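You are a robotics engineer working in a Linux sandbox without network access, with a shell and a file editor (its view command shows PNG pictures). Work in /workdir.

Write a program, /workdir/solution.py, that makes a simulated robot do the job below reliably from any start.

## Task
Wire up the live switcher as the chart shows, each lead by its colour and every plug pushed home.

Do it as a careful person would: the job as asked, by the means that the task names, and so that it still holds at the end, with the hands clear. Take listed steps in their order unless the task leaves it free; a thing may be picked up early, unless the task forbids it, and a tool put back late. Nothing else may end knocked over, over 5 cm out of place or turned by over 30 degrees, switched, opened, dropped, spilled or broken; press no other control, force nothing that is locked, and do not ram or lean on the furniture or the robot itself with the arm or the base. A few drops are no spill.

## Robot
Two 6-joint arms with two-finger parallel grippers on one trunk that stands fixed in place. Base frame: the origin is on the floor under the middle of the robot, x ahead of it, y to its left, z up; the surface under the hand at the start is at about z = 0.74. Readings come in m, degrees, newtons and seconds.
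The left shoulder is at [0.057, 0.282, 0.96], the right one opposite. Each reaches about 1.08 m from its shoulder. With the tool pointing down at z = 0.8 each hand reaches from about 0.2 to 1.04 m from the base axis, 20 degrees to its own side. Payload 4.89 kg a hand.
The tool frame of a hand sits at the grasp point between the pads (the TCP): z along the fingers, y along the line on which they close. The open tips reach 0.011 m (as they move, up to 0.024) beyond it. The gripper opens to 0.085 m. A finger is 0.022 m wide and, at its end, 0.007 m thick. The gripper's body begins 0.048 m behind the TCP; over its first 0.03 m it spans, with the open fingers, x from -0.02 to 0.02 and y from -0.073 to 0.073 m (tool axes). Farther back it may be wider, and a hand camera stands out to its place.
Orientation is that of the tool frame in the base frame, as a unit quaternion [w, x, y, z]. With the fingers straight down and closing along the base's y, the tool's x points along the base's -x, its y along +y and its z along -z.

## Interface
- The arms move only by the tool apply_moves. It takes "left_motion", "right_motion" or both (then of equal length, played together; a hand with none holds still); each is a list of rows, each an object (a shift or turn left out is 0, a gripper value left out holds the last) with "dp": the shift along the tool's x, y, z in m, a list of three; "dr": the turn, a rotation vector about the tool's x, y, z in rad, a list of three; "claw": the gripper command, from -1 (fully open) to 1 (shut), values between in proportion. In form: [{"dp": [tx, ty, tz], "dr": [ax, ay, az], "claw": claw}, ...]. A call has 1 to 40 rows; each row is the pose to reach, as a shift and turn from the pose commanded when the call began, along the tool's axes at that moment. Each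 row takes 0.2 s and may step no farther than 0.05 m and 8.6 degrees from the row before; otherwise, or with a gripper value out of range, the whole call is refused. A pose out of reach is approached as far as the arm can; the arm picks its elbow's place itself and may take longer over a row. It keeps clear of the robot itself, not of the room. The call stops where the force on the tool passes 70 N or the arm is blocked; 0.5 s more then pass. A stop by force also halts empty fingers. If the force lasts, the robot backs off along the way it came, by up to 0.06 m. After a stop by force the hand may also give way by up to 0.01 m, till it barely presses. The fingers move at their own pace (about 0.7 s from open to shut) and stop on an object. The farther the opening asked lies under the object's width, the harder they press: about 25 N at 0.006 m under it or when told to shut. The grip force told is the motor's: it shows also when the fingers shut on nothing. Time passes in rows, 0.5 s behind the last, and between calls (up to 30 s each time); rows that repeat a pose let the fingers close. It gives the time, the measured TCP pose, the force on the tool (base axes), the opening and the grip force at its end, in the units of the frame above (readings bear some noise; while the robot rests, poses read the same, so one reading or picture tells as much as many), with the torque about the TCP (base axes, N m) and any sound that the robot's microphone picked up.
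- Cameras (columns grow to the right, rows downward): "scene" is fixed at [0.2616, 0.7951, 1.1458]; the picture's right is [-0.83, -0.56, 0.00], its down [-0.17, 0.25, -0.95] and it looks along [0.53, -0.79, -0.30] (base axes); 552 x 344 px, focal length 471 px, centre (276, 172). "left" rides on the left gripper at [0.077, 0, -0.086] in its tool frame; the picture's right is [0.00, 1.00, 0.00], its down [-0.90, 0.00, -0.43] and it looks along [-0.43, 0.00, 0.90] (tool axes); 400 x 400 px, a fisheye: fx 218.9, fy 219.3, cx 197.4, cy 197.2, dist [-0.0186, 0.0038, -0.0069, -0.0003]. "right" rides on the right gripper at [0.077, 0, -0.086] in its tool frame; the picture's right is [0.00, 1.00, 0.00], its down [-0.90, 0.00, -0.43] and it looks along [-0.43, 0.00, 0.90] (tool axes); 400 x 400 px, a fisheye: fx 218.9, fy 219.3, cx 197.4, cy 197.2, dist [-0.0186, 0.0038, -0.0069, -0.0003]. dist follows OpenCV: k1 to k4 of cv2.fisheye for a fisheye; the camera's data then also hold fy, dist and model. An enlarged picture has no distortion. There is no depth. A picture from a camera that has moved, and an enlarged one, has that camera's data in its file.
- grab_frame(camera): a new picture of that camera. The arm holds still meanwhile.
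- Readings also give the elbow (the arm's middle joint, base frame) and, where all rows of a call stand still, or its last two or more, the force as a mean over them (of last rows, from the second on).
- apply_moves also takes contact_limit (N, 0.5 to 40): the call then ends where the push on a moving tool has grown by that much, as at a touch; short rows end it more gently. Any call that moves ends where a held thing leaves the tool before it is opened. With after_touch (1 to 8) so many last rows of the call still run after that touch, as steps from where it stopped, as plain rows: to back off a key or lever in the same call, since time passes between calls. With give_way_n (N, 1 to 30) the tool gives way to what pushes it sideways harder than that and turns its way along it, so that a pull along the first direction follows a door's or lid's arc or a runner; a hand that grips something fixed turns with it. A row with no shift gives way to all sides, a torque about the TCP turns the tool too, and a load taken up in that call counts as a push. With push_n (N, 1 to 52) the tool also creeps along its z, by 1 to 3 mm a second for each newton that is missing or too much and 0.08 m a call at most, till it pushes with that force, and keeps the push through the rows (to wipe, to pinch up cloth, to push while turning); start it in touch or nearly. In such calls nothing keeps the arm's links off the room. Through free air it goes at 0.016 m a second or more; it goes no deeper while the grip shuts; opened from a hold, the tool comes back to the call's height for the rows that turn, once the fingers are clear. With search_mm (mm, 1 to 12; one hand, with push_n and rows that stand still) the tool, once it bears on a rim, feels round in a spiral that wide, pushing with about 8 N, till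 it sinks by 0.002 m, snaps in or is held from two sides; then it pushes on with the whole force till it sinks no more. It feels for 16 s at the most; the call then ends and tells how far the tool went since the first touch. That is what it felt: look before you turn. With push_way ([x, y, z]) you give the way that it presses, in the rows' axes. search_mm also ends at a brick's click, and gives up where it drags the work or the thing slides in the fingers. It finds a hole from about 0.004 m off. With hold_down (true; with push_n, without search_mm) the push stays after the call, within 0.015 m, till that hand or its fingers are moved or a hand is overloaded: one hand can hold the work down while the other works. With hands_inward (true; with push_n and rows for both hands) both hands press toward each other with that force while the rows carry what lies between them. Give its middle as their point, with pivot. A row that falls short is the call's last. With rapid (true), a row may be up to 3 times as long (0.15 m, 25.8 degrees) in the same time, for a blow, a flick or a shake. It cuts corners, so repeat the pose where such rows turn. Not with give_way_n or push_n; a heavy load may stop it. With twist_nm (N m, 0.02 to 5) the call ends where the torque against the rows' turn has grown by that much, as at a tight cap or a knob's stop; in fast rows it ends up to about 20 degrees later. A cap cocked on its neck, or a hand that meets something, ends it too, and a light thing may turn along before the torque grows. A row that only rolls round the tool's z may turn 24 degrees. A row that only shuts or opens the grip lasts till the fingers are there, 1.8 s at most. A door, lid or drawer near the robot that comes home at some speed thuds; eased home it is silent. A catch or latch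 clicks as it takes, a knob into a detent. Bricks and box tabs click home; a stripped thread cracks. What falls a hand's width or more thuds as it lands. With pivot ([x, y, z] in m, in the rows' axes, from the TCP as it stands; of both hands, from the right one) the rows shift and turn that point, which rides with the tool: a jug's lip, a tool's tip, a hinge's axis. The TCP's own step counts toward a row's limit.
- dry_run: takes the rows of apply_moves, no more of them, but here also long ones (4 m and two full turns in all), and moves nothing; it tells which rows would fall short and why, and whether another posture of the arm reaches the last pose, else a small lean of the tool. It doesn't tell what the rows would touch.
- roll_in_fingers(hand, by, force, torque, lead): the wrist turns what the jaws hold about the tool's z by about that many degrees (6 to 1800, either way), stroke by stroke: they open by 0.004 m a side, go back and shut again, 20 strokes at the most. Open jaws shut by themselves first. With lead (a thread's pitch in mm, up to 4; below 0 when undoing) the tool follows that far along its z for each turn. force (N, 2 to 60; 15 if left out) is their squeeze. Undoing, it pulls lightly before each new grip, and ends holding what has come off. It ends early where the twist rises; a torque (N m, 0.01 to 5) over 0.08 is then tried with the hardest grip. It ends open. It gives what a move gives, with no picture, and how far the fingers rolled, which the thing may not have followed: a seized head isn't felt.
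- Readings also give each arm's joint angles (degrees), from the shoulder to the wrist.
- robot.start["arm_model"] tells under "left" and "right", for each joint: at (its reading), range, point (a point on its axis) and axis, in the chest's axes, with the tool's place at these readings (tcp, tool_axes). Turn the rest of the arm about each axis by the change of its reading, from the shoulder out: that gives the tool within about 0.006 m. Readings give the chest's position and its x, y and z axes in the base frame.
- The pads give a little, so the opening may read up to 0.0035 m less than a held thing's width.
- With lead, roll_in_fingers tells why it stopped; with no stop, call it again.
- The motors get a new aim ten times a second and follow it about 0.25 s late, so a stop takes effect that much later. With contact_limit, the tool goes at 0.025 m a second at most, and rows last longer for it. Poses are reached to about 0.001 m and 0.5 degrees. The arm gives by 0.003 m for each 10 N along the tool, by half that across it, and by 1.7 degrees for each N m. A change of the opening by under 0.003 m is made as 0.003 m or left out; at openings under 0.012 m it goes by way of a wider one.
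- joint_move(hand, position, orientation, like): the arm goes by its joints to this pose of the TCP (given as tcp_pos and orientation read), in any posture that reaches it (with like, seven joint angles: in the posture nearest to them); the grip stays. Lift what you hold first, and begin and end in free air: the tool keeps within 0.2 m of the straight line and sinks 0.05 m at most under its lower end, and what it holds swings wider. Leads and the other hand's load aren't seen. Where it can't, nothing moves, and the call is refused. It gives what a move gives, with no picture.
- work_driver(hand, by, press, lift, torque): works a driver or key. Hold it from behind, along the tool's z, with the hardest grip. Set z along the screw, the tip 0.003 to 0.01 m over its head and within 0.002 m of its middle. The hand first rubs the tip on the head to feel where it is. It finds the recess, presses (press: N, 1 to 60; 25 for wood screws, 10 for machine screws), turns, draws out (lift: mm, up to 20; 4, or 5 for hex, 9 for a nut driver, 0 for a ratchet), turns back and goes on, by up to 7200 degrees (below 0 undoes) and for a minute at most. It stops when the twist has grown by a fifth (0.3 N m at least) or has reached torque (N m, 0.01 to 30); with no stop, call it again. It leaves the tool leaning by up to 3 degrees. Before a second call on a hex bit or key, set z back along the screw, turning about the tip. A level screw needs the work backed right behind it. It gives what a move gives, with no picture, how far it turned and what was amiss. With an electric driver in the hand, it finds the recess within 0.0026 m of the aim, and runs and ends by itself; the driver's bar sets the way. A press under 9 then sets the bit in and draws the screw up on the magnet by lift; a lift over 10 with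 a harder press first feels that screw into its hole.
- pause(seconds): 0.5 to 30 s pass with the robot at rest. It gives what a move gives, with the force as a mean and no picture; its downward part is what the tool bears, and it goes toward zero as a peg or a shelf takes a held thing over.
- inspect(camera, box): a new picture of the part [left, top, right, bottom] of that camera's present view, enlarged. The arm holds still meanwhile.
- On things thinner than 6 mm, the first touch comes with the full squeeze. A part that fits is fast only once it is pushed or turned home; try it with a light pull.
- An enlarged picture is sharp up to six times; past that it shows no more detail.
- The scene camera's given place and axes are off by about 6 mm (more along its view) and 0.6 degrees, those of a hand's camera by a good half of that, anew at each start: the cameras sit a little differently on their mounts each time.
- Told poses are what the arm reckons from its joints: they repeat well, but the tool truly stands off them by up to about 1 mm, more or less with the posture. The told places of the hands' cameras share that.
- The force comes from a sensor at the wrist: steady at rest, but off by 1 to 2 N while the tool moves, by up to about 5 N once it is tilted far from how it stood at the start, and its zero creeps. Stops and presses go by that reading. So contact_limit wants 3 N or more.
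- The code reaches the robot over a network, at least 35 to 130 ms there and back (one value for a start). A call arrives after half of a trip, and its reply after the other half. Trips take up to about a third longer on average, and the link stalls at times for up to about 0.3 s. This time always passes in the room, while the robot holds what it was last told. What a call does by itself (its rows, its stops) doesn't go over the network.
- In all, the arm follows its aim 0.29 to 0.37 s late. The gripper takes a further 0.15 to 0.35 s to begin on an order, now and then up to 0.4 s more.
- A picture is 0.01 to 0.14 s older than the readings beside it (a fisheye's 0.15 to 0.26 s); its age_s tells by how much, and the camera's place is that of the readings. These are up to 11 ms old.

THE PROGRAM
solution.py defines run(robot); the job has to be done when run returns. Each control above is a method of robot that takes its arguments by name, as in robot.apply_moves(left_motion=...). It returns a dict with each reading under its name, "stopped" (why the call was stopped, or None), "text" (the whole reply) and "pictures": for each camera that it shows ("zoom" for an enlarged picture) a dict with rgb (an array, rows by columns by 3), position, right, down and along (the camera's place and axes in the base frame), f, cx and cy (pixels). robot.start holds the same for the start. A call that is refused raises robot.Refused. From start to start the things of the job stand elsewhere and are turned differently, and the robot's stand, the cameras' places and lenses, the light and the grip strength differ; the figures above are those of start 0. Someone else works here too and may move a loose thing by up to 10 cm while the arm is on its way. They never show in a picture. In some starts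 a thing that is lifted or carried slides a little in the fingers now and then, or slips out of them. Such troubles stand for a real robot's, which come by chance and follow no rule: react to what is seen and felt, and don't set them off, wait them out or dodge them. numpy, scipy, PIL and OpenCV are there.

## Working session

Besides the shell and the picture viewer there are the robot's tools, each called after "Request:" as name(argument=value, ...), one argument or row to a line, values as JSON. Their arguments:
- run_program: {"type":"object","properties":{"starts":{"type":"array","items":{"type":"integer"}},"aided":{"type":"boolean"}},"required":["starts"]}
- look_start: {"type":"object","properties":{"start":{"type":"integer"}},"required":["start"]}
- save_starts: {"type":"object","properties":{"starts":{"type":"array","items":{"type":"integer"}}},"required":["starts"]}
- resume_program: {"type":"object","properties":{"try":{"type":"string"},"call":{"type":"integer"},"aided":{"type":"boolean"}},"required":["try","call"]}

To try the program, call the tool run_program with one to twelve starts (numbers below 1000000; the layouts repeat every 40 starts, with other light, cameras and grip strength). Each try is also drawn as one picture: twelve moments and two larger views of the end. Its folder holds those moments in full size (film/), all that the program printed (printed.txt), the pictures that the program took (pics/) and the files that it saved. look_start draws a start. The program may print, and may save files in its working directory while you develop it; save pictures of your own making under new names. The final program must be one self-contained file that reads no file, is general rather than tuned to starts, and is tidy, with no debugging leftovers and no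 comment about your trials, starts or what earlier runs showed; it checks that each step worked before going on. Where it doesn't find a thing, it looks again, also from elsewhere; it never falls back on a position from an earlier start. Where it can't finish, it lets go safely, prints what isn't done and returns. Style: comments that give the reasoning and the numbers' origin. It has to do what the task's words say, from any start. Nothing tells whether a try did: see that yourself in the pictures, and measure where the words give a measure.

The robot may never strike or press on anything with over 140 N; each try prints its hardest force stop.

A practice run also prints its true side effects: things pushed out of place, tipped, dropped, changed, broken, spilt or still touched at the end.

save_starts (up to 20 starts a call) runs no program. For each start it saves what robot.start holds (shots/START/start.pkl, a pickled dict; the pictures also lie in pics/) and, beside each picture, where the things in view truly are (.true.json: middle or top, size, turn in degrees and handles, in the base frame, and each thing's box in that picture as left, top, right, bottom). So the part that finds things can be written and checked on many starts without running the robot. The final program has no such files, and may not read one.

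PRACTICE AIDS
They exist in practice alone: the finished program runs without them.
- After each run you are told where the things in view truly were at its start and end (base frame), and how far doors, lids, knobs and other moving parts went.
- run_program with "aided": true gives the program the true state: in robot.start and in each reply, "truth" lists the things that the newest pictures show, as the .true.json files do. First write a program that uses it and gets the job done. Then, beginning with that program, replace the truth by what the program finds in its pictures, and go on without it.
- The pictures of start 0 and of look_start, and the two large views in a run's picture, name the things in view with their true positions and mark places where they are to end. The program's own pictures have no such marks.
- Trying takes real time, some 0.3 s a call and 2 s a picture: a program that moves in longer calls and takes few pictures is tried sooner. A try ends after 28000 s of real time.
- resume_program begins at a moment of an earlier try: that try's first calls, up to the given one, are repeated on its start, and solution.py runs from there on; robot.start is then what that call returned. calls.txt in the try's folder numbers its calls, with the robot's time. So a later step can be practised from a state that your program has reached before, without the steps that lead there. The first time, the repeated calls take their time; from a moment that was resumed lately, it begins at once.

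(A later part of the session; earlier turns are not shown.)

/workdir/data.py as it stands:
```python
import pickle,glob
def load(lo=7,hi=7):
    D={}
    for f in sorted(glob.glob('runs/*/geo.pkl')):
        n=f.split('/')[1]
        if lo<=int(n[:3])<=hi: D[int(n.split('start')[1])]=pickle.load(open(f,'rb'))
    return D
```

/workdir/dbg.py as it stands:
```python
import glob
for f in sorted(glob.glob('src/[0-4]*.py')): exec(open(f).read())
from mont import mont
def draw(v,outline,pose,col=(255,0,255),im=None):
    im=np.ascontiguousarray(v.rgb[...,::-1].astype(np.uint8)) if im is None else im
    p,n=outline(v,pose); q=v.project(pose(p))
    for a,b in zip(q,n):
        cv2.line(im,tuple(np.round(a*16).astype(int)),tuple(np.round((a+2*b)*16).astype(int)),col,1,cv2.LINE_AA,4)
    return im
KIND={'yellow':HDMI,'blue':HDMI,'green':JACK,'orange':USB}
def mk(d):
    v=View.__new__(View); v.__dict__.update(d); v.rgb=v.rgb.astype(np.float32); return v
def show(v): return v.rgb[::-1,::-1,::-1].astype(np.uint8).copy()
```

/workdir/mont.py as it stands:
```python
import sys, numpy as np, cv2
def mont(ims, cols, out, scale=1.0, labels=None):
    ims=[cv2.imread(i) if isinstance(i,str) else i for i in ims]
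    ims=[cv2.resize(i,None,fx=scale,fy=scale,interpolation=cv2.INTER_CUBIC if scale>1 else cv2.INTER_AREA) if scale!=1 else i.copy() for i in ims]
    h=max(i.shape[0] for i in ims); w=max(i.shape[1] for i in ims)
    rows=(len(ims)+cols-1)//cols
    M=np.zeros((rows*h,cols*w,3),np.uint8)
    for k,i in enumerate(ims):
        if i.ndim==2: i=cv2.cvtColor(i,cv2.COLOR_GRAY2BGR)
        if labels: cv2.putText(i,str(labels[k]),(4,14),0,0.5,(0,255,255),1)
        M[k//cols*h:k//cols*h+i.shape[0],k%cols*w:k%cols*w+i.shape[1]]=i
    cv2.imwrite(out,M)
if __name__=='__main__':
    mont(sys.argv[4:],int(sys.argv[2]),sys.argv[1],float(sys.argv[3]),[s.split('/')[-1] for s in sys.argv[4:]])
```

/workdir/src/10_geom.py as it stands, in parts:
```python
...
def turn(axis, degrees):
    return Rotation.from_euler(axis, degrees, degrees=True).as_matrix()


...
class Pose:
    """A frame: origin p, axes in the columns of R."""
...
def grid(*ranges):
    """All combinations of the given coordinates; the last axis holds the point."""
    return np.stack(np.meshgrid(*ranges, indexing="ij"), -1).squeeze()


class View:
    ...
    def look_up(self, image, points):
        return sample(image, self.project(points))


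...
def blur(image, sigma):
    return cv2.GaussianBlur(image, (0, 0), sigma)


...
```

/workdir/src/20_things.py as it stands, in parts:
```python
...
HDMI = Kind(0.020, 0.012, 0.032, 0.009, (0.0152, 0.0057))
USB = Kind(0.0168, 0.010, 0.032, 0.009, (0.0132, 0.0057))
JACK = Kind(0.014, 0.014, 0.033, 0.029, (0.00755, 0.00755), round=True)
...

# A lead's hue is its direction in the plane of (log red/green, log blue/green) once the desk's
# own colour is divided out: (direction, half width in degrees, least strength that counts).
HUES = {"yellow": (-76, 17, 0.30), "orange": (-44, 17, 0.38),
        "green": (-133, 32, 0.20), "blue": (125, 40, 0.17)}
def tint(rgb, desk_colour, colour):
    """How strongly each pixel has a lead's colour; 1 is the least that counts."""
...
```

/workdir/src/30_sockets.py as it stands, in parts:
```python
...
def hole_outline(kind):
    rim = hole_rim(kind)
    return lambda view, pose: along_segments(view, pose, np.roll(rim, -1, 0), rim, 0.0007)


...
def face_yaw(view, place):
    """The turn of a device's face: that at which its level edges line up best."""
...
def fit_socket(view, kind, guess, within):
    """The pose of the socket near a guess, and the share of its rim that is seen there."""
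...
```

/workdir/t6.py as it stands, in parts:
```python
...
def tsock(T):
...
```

View /workdir/v/a.png

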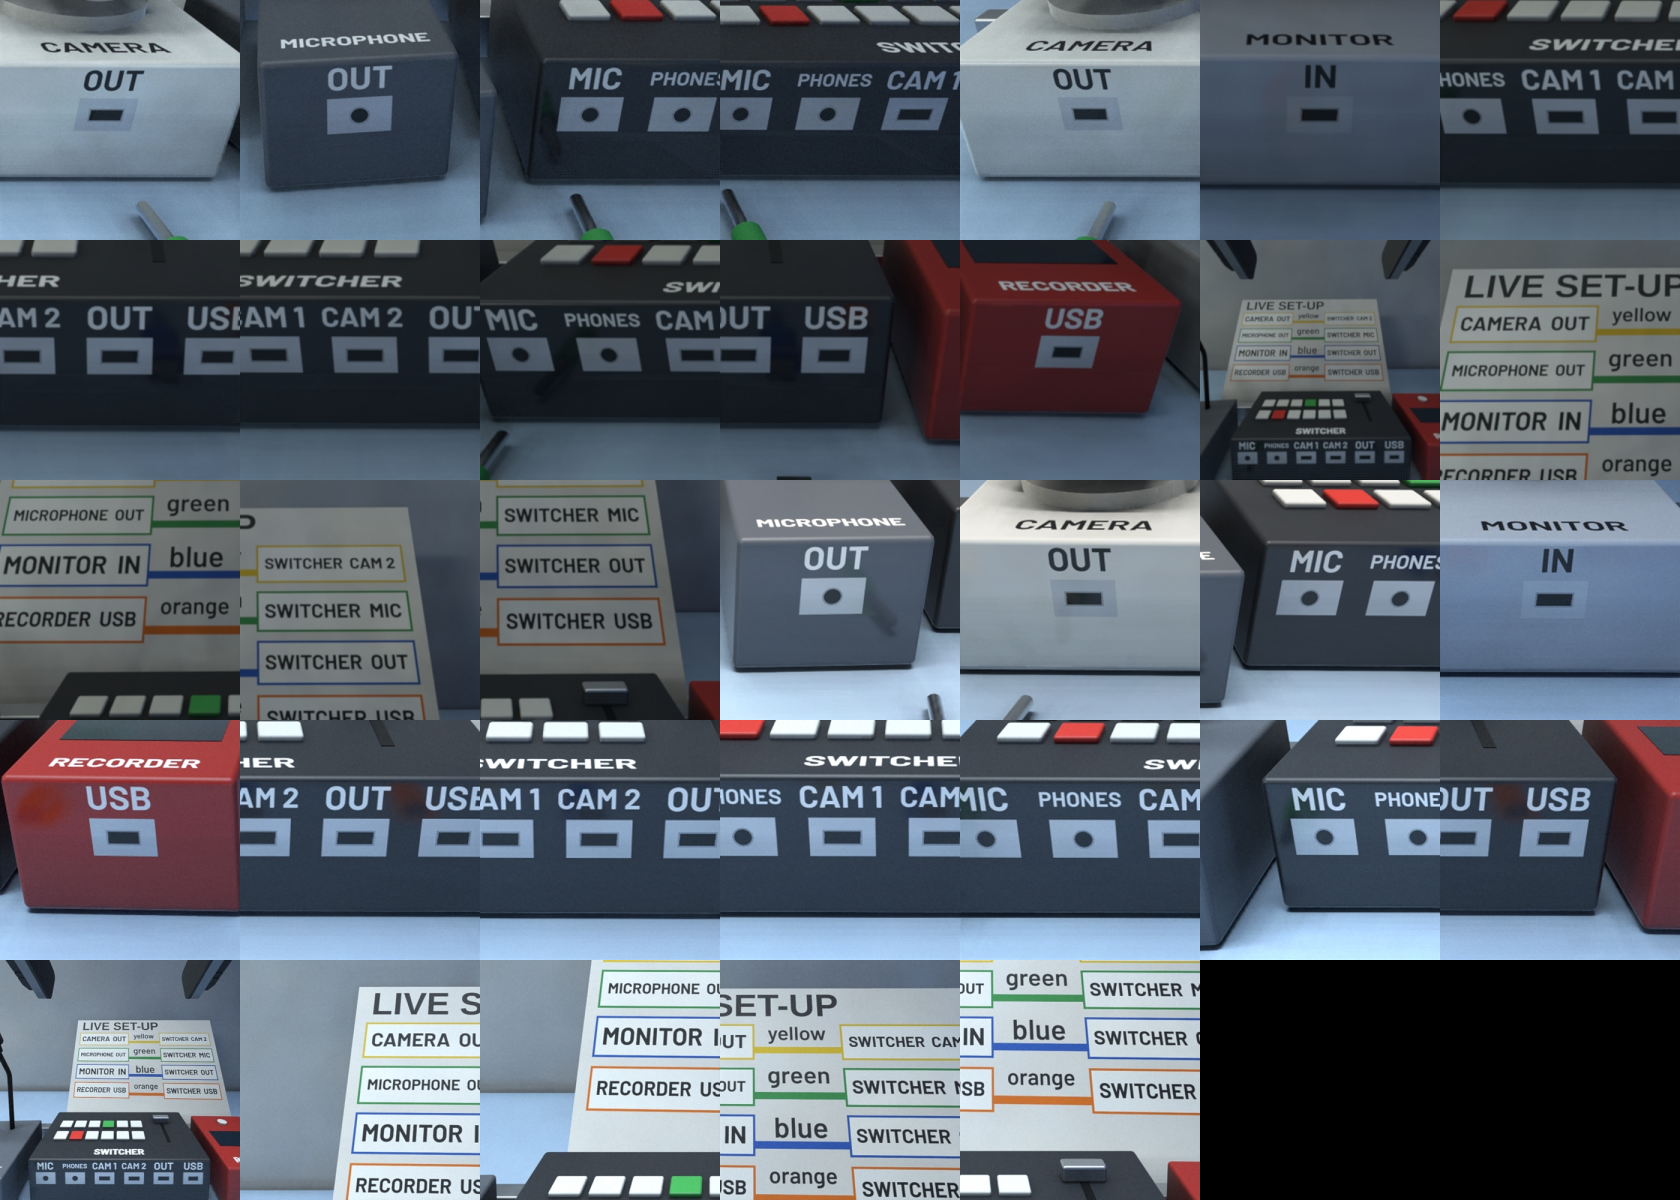

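```bash
cd /workdir && cat > src/40_reading.py <<'E'


# ---------------------------------------------------------------- reading labels and the chart

def line_of_text(ink, width=None):
    """Crops writing (1 on 0) to its extent and scales it to 14 pixels in height."""
    per_row = (ink > 0.5).sum(1)
    runs, _ = ndimage.label(per_row > 0.12 * per_row.max())
    rows = runs == np.argmax(ndimage.sum(per_row, runs, np.arange(runs.max() + 1)) * (np.arange(runs.max() + 1) > 0))
    columns = np.flatnonzero((ink[rows] > 0.5).any(0))
    ink = ink[rows, columns[0]:columns[-1] + 1]
    width = width or max(8, round(14 * ink.shape[1] / ink.shape[0]))
    ink = blur(cv2.resize(ink, (width, 14), interpolation=cv2.INTER_AREA), 0.8)
    return (ink - ink.mean()) / (ink.std() + 1e-6)


def unlikeness(seen, phrase):
    """Mean squared difference from the phrase in plain strokes, whose letters may stretch."""
    canvas = np.zeros((70, 45 * len(phrase)), np.uint8)
    cv2.putText(canvas, phrase, (8, 55), cv2.FONT_HERSHEY_SIMPLEX, 1.6, 255, 6, cv2.LINE_AA)
    drawn = line_of_text(canvas.astype(np.float32) / 255, seen.shape[1])
    costs = np.mean((seen.T[:, None] - drawn.T) ** 2, -1)
    best = np.r_[costs[0, :2], np.full(len(costs) - 2, np.inf)]
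    for column in costs[1:]:        # each column seen moves on by one drawn column, or by 0 or 2 at a price
        earlier = np.r_[np.inf, np.inf, best]
        best = column + np.min([earlier[1:-1], earlier[2:] + 0.3, earlier[:-2] + 0.3], 0)
    return best[-2:].min() / len(costs)


def read(patch, phrases):
    """Which of the phrases a patch of one line of print shows, or None."""
    ground = np.median(np.r_[patch[0], patch[-1], patch[:, 0], patch[:, -1]])
    ink = np.abs(patch - ground)
    ink = np.clip(ink / (np.percentile(ink, 95) + 1e-6), 0, 1).astype(np.float32)
    if not (ink > 0.5).any():
        return None
    seen = line_of_text(ink)
    (first, phrase), (second, _) = sorted((unlikeness(seen, phrase), phrase) for phrase in phrases)[:2]
    DEBUG.append((phrase, round(first, 2), round(second, 2), seen.shape[1]))
    return phrase if first < 0.8 and second > 1.02 * first else None


def read_label(view, socket):
    """The word between a socket's plate and the top of its device."""
    face = grid([0.0], np.arange(0.0205, -0.0205, -0.0003), np.arange(0.0275, 0.0105, -0.0003))
    return read(view.look_up(view.rgb[..., 1], socket(face)).T, LABELS)


def paper_tint(view, colour):
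    paper = cv2.dilate(blur(view.rgb, 1.5), np.ones((25, 25), np.uint8))
    return tint(view.rgb, blur(paper, 6) + 1, colour)


def chart_bar(view, colour):
    """The pixel in the middle of the thick line of this colour, which is some 50 pixels long."""
    lines = cv2.blur(np.minimum(paper_tint(view, colour), 4), (45, 3))
    score = lines - np.maximum(np.roll(lines, 7, 0), np.roll(lines, -7, 0))
    return np.array(np.unravel_index(score.argmax(), score.shape)[::-1], float)


def read_box(view, colour, phrases):
    """The text inside the frame of this colour. The hand's camera hangs upside down."""
    frame = cv2.dilate((paper_tint(view, colour) > 0.7).astype(np.uint8), np.ones((3, 3), np.uint8))
    areas, _ = ndimage.label(ndimage.binary_fill_holes(frame) & (frame == 0))
    sizes = np.bincount(areas.ravel())[1:]
    if not len(sizes) or sizes.max() < 4000:
        return None
    pixels = np.argwhere(areas == 1 + sizes.argmax())[:, ::-1]
    corners = [pixels[np.argmax(pixels @ way)] for way in ([1, 1], [-1, 1], [-1, -1], [1, -1])]
    flatten = cv2.getPerspectiveTransform(np.float32(corners), np.float32([[-2, -6], [302, -6], [302, 76], [-2, 76]]))
    return read(cv2.warpPerspective(view.rgb.mean(2), flatten, (300, 70)), phrases)
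DEBUG=[]
E
python3 - <<'E'
s=open('/workdir/src/20_things.py').read()
s=s.replace('''
# A lead's hue''','''
# The words that the kit can carry. Which socket goes to which, and by what colour, is read anew.
PORTS = {"MIC": JACK, "PHONES": JACK, "CAM 1": HDMI, "CAM 2": HDMI, "OUT": HDMI, "USB": USB}
LABELS = [*PORTS, "IN"]
# A small device has one socket, in the middle of its face: (kind, label, width of the face).
DEVICES = {"CAMERA OUT": (HDMI, "OUT", 0.13), "MICROPHONE OUT": (JACK, "OUT", 0.085),
           "MONITOR IN": (HDMI, "IN", 0.13), "RECORDER USB": (USB, "USB", 0.10)}

# A lead's hue''')
open('/workdir/src/20_things.py','w').write(s)
E
cat > t7.py <<'E'
from dbg import *
from data import *
from t6 import tsock
D=load(10,11); E=[]
for s in D:
    S=tsock(D[s]['truth']); line=[]
    for (h,c,_),(sc,pl,rd) in zip(D[s]['socket'],D[s]['spot']):
        v=mk(c); n=min(S,key=lambda n:np.linalg.norm(S[n].p-pl)); g=Pose(pl,turn('z',face_yaw(v,pl)))
        f=[(fit_socket(v,k,g,0.003),k) for k in (HDMI,USB,JACK)]; (po,sh),k=max(f,key=lambda f:f[0][1])
        DEBUG.clear(); lab=read_label(v,po)
        ok=np.linalg.norm(S[n].p-pl)<.012
        if ok: E.append([*(po.p-S[n].p)[:2]*1000,po.yaw-S[n].yaw])
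        line.append(f"{n[-6:] if ok else 'FALSE'} {[round(float(x[0][1]),2) for x in f]} {DEBUG[0][0]} {DEBUG[0][1]:.2f}/{DEBUG[0][2]:.2f}")
    print(s,' | '.join(line))
    line=[]
    for h,c,_ in D[s]['chartbox']:
        v=mk(c)
        for col in HUES:
            DEBUG.clear(); r=read_box(v,col,[*DEVICES]+['SWITCHER '+p for p in PORTS])
            if DEBUG: line.append(f'{col} {DEBUG[0][0]} {DEBUG[0][1]:.2f}/{DEBUG[0][2]:.2f}')
    print('   ',' | '.join(line))
    print('   ',[chart_bar(mk(D[s]['chart'][0][1]),col) for col in HUES])
print(np.mean(E,0),np.std(E,0))
E
python3 t7.py
```

```text
19 camera [0.0, 0.0, 0.0] OUT 0.09/1.00 | ophone [0.0, 0.0, 0.0] OUT 0.08/1.00 | MIC [0.0, 0.0, 0.0] MIC 0.53/0.87 | PHONES [0.0, 0.0, 0.0] PHONES 0.11/1.13 | camera [0.0, 0.0, 0.0] OUT 0.10/0.98 | onitor [0.0, 0.0, 0.0] IN 0.07/1.14 | CAM1 [0.0, 0.0, 0.0] CAM 1 0.50/0.58 | OUT [0.0, 0.0, 0.0] OUT 0.10/0.92 | CAM2 [0.0, 0.0, 0.0] CAM 2 0.40/0.64 | PHONES [0.0, 0.0, 0.0] PHONES 0.15/1.10 | USB [0.0, 0.0, 0.0] USB 0.12/0.98 | corder [0.0, 0.0, 0.0] USB 0.13/0.95
    yellow CAMERA OUT 0.31/0.69 | green MICROPHONE OUT 0.19/0.71 | green MICROPHONE OUT 0.20/0.69 | yellow SWITCHER CAM 2 0.24/0.32 | green SWITCHER MIC 0.19/0.38 | blue SWITCHER OUT 0.13/0.37 | orange SWITCHER USB 0.13/0.34 | green SWITCHER MIC 0.21/0.36 | blue SWITCHER OUT 0.12/0.38
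    [array([220., 263.]), array([216., 172.]), array([217., 235.]), array([216., 205.])]
27 camera [0.0, 0.0, 0.0] OUT 0.09/0.97 | MIC [0.0, 0.0, 0.0] MIC 0.51/0.91 | CAM1 [0.0, 0.0, 0.0] CAM 1 0.51/0.62 | ophone [0.0, 0.0, 0.0] OUT 0.09/0.97 | PHONES [0.0, 0.0, 0.0] PHONES 0.10/1.15 | onitor [0.0, 0.0, 0.0] IN 0.10/1.13 | FALSE [0.0, 0.0, 0.0] CAM 1 0.95/1.00 | FALSE [0.0, 0.22, 0.0] PHONES 1.27/1.49 | CAM1 [0.0, 0.0, 0.0] CAM 1 0.50/0.61 | OUT [0.0, 0.0, 0.0] OUT 0.10/0.98 | CAM2 [0.0, 0.0, 0.0] CAM 2 0.43/0.64 | corder [0.0, 0.0, 0.0] USB 0.13/1.00 | USB [0.0, 0.0, 0.0] USB 0.13/0.99
    yellow CAMERA OUT 0.30/0.66 | green MICROPHONE OUT 0.18/0.72 | blue MONITOR IN 0.22/0.78 | orange RECORDER USB 0.10/0.52 | green MICROPHONE OUT 0.19/0.70 | blue MONITOR IN 0.21/0.78 | yellow SWITCHER CAM 2 0.22/0.30 | green SWITCHER MIC 0.22/0.37 | green SWITCHER MIC 0.24/0.40 | blue SWITCHER OUT 0.13/0.38
    [array([177., 264.]), array([179., 180.]), array([176., 238.]), array([174., 210.])]
42 ophone [0.0, 0.0, 0.0] OUT 0.09/0.98 | camera [0.0, 0.0, 0.0] OUT 0.09/0.97 | MIC [0.0, 0.0, 0.0] MIC 0.52/0.87 | onitor [0.0, 0.0, 0.0] IN 0.06/1.15 | corder [0.0, 0.0, 0.0] USB 0.11/0.95 | OUT [0.0, 0.0, 0.0] OUT 0.08/0.97 | CAM2 [0.0, 0.0, 0.0] CAM 2 0.44/0.69 | CAM1 [0.0, 0.0, 0.0] CAM 1 0.49/0.59 | PHONES [0.0, 0.0, 0.0] PHONES 0.12/1.14 | MIC [0.0, 0.0, 0.0] MIC 0.53/0.87 | USB [0.0, 0.0, 0.0] USB 0.13/0.97
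    
    [array([158., 263.]), array([159., 176.]), array([156., 236.]), array([153., 207.])]
45 camera [0.0, 0.0, 0.0] OUT 0.08/0.97 | PHONES [0.0, 0.0, 0.0] PHONES 0.10/1.11 | MIC [0.0, 0.0, 0.0] MIC 0.55/0.89 | CAM1 [0.0, 0.0, 0.0] CAM 1 0.48/0.58 | ophone [0.0, 0.0, 0.0] OUT 0.10/0.93 | onitor [0.0, 0.0, 0.0] IN 0.05/1.15 | FALSE [0.13, 0.22, 0.0] PHONES 1.39/1.43 | OUT [0.0, 0.0, 0.0] OUT 0.08/0.97 | CAM1 [0.0, 0.0, 0.0] CAM 1 0.49/0.60 | CAM2 [0.0, 0.0, 0.0] CAM 2 0.44/0.67 | USB [0.0, 0.0, 0.0] USB 0.11/1.02 | corder [0.0, 0.0, 0.0] USB 0.11/0.97
    yellow CAMERA OUT 0.29/0.68 | green MICROPHONE OUT 0.18/0.70 | blue MONITOR IN 0.22/0.79 | orange RECORDER USB 0.12/0.57 | green MICROPHONE OUT 0.18/0.72 | blue MONITOR IN 0.23/0.79 | yellow SWITCHER CAM 2 0.24/0.31 | green SWITCHER MIC 0.20/0.35 | blue SWITCHER OUT 0.10/0.34 | orange SWITCHER USB 0.11/0.35 | green SWITCHER MIC 0.20/0.36 | blue SWITCHER OUT 0.13/0.37
    [array([201., 262.]), array([205., 174.]), array([204., 235.]), array([198., 206.])]
8 camera [0.0, 0.0, 0.0] OUT 0.10/0.98 | MIC [0.0, 0.0, 0.0] MIC 0.51/0.90 | ophone [0.0, 0.0, 0.0] OUT 0.10/0.95 | camera [0.0, 0.0, 0.0] OUT 0.10/0.99 | PHONES [0.0, 0.0, 0.0] PHONES 0.11/1.13 | onitor [0.0, 0.0, 0.0] IN 0.11/1.14 | corder [0.0, 0.0, 0.0] USB 0.11/0.98 | FALSE [0.0, 0.0, 0.0] OUT 0.95/1.00 | PHONES [0.0, 0.0, 0.0] PHONES 0.10/1.17 | CAM2 [0.0, 0.0, 0.0] CAM 2 0.46/0.68 | CAM1 [0.0, 0.0, 0.0] CAM 1 0.50/0.60 | OUT [0.0, 0.0, 0.0] OUT 0.11/0.97 | corder [0.0, 0.0, 0.0] USB 0.12/0.98 | USB [0.0, 0.0, 0.0] USB 0.12/1.00
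    yellow CAMERA OUT 0.29/0.65 | green MICROPHONE OUT 0.18/0.71 | blue MONITOR IN 0.21/0.78 | green MICROPHONE OUT 0.19/0.70 | blue MONITOR IN 0.21/0.79 | yellow SWITCHER CAM 2 0.22/0.30 | green SWITCHER MIC 0.20/0.37 | blue SWITCHER OUT 0.13/0.35 | orange SWITCHER USB 0.12/0.35 | green SWITCHER MIC 0.21/0.36 | blue SWITCHER OUT 0.11/0.37
    [array([208., 262.]), array([203., 170.]), array([205., 234.]), array([205., 203.])]
[ 0.66557222  0.16900645 -0.1637931 ] [1.90095065 1.48881892 0.54447009]
```

```bash
cd /workdir && sed -i 's/along_segments(view, pose, np.roll(rim, -1, 0), rim, 0.0007)/along_segments(view, pose, rim, np.roll(rim, -1, 0), 0.0007)/' src/30_sockets.py && cat > t8.py <<'E'
from dbg import *
from data import *
from t6 import tsock
import itertools
D=load(10,11); P=[]
old=read
def read(patch,phrases): P.append((patch,phrases,old(patch,phrases)))
import dbg; dbg.read=read
E=[];SH=[]
for s in D:
    S=tsock(D[s]['truth'])
    for (h,c,_),(sc,pl,rd) in zip(D[s]['socket'],D[s]['spot']):
        v=mk(c); n=min(S,key=lambda n:np.linalg.norm(S[n].p-pl)); g=Pose(pl,turn('z',face_yaw(v,pl)))
        f=[(fit_socket(v,k,g,0.003),k) for k in (HDMI,USB,JACK)]; (po,sh),k=max(f,key=lambda f:f[0][1])
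        ok=np.linalg.norm(S[n].p-pl)<.012
        if ok: E.append([*(po.p-S[n].p)[:2]*1000,po.yaw-S[n].yaw]); read_label(v,po)
        SH.append((n[-6:] if ok else 'FALSE',[round(float(x[0][1]),2) for x in f]))
    for h,c,_ in D[s]['chartbox']:
        for col in HUES: read_box(mk(c),col,[*DEVICES]+['SWITCHER '+p for p in PORTS])
for n in sorted(set(a for a,b in SH)): print(n,np.min([b for a,b in SH if a==n],0),np.max([b for a,b in SH if a==n],0))
print(np.mean(E,0),np.std(E,0))
import pickle; pickle.dump(P,open('patches.pkl','wb'))
ims=[]
for ph in ('MIC','CAM 1','CAM 2'):
    p=[a for a,b,c in P if c==ph][0]; ims.append(cv2.resize(p.astype(np.uint8),(400,160)))
    canvas = np.zeros((70, 45 * len(ph)), np.uint8); cv2.putText(canvas, ph, (8, 55), cv2.FONT_HERSHEY_SIMPLEX, 1.6, 255, 6, cv2.LINE_AA); ims.append(cv2.resize(canvas,(400,160)))
mont(ims,2,'v/a.png',.6)
E
python3 t8.py
```

```text
CAM1 [0.87 0.78 0.  ] [1.   0.87 0.  ]
CAM2 [0.88 0.81 0.  ] [1.   0.87 0.  ]
FALSE [0.37 0.   0.  ] [0.55 0.54 0.  ]
MIC [0.   0.   0.94] [0. 0. 1.]
OUT [0.93 0.8  0.  ] [1.   0.87 0.19]
PHONES [0.   0.   0.66] [0. 0. 1.]
USB [0.63 0.98 0.  ] [0.8  1.   0.12]
camera [0.93 0.83 0.  ] [1.   0.87 0.  ]
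corder [0.77 0.93 0.  ] [0.8  1.   0.09]
onitor [0.83 0.81 0.  ] [1.   0.85 0.  ]
ophone [0. 0. 1.] [0. 0. 1.]
[ 0.37840409  0.05413569 -0.1637931 ] [1.83313319 1.40335724 0.54447009]
```

View /workdir/v/a.png

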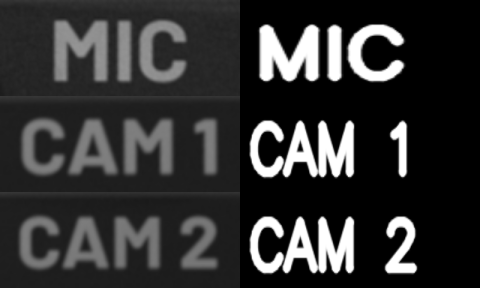

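```bash
cd /workdir && cat > t9.py <<'E'
from dbg import *
import pickle,itertools
P=pickle.load(open('patches.pkl','rb'))
def seenof(patch):
    ground = np.median(np.r_[patch[0], patch[-1], patch[:, 0], patch[:, -1]]); ink = np.abs(patch - ground)
    return line_of_text(np.clip(ink / (np.percentile(ink, 95) + 1e-6), 0, 1).astype(np.float32))
def un(seen,phrase,th,price):
    canvas = np.zeros((70, 45 * len(phrase)), np.uint8)
    cv2.putText(canvas, phrase, (8, 55), cv2.FONT_HERSHEY_SIMPLEX, 1.6, 255, th, cv2.LINE_AA)
    drawn = line_of_text(canvas.astype(np.float32) / 255, seen.shape[1])
    costs = np.mean((seen.T[:, None] - drawn.T) ** 2, -1)
    best = np.r_[costs[0, :2], np.full(len(costs) - 2, np.inf)]
    for column in costs[1:]:
        earlier = np.r_[np.inf, np.inf, best]
        best = column + np.min([earlier[1:-1], earlier[2:] + price, earlier[:-2] + price], 0)
    return best[-2:].min() / len(costs)
for th,price,sp in itertools.product((4,6),(.1,.3),(0,1)):
    R={}
    for p,ph,t in P:
        s=seenof(p); c={q:un(s,q.replace(' ','') if sp else q,th,price) for q in ph}
        R.setdefault(t,[]).append((c[t],min(v for k,v in c.items() if k!=t)/c[t]))
    print(th,price,sp,' '.join(f"{t[-7:]}:{max(a for a,b in r):.2f}/{min(b for a,b in r):.2f}" for t,r in R.items() if min(b for a,b in r)<2.2))
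E
python3 t9.py
```

```text
4 0.1 0 MIC:0.48/1.84 CAM 1:0.41/1.22 CAM 2:0.37/1.57 R CAM 2:0.22/1.28 HER MIC:0.21/1.74
4 0.1 1 MIC:0.48/1.84 CAM 1:0.38/1.38 CAM 2:0.37/1.39 ERA OUT:0.34/2.03 R CAM 2:0.25/1.18 HER MIC:0.25/1.68
4 0.3 0 MIC:0.53/1.87 CAM 1:0.48/1.19 CAM 2:0.42/1.57 R CAM 2:0.25/1.27 HER MIC:0.24/1.71
4 0.3 1 MIC:0.53/1.87 CAM 1:0.41/1.44 CAM 2:0.42/1.35 ERA OUT:0.39/1.94 R CAM 2:0.30/1.16 HER MIC:0.29/1.63 HER OUT:0.19/2.13
6 0.1 0 MIC:0.51/1.55 CAM 1:0.46/1.20 CAM 2:0.41/1.43 ERA OUT:0.29/2.13 R CAM 2:0.21/1.27 HER MIC:0.21/1.69
6 0.1 1 MIC:0.51/1.55 CAM 1:0.41/1.44 CAM 2:0.41/1.38 ERA OUT:0.41/1.74 R CAM 2:0.26/1.14 HER MIC:0.27/1.54 HER OUT:0.16/2.20
6 0.3 0 MIC:0.55/1.62 CAM 1:0.52/1.17 CAM 2:0.46/1.43 ERA OUT:0.31/2.18 R CAM 2:0.24/1.26 HER MIC:0.24/1.66
6 0.3 1 MIC:0.55/1.62 CAM 1:0.44/1.48 CAM 2:0.46/1.36 ERA OUT:0.45/1.76 R CAM 2:0.30/1.11 HER MIC:0.31/1.47 HER OUT:0.20/2.13 HER USB:0.18/2.12
```

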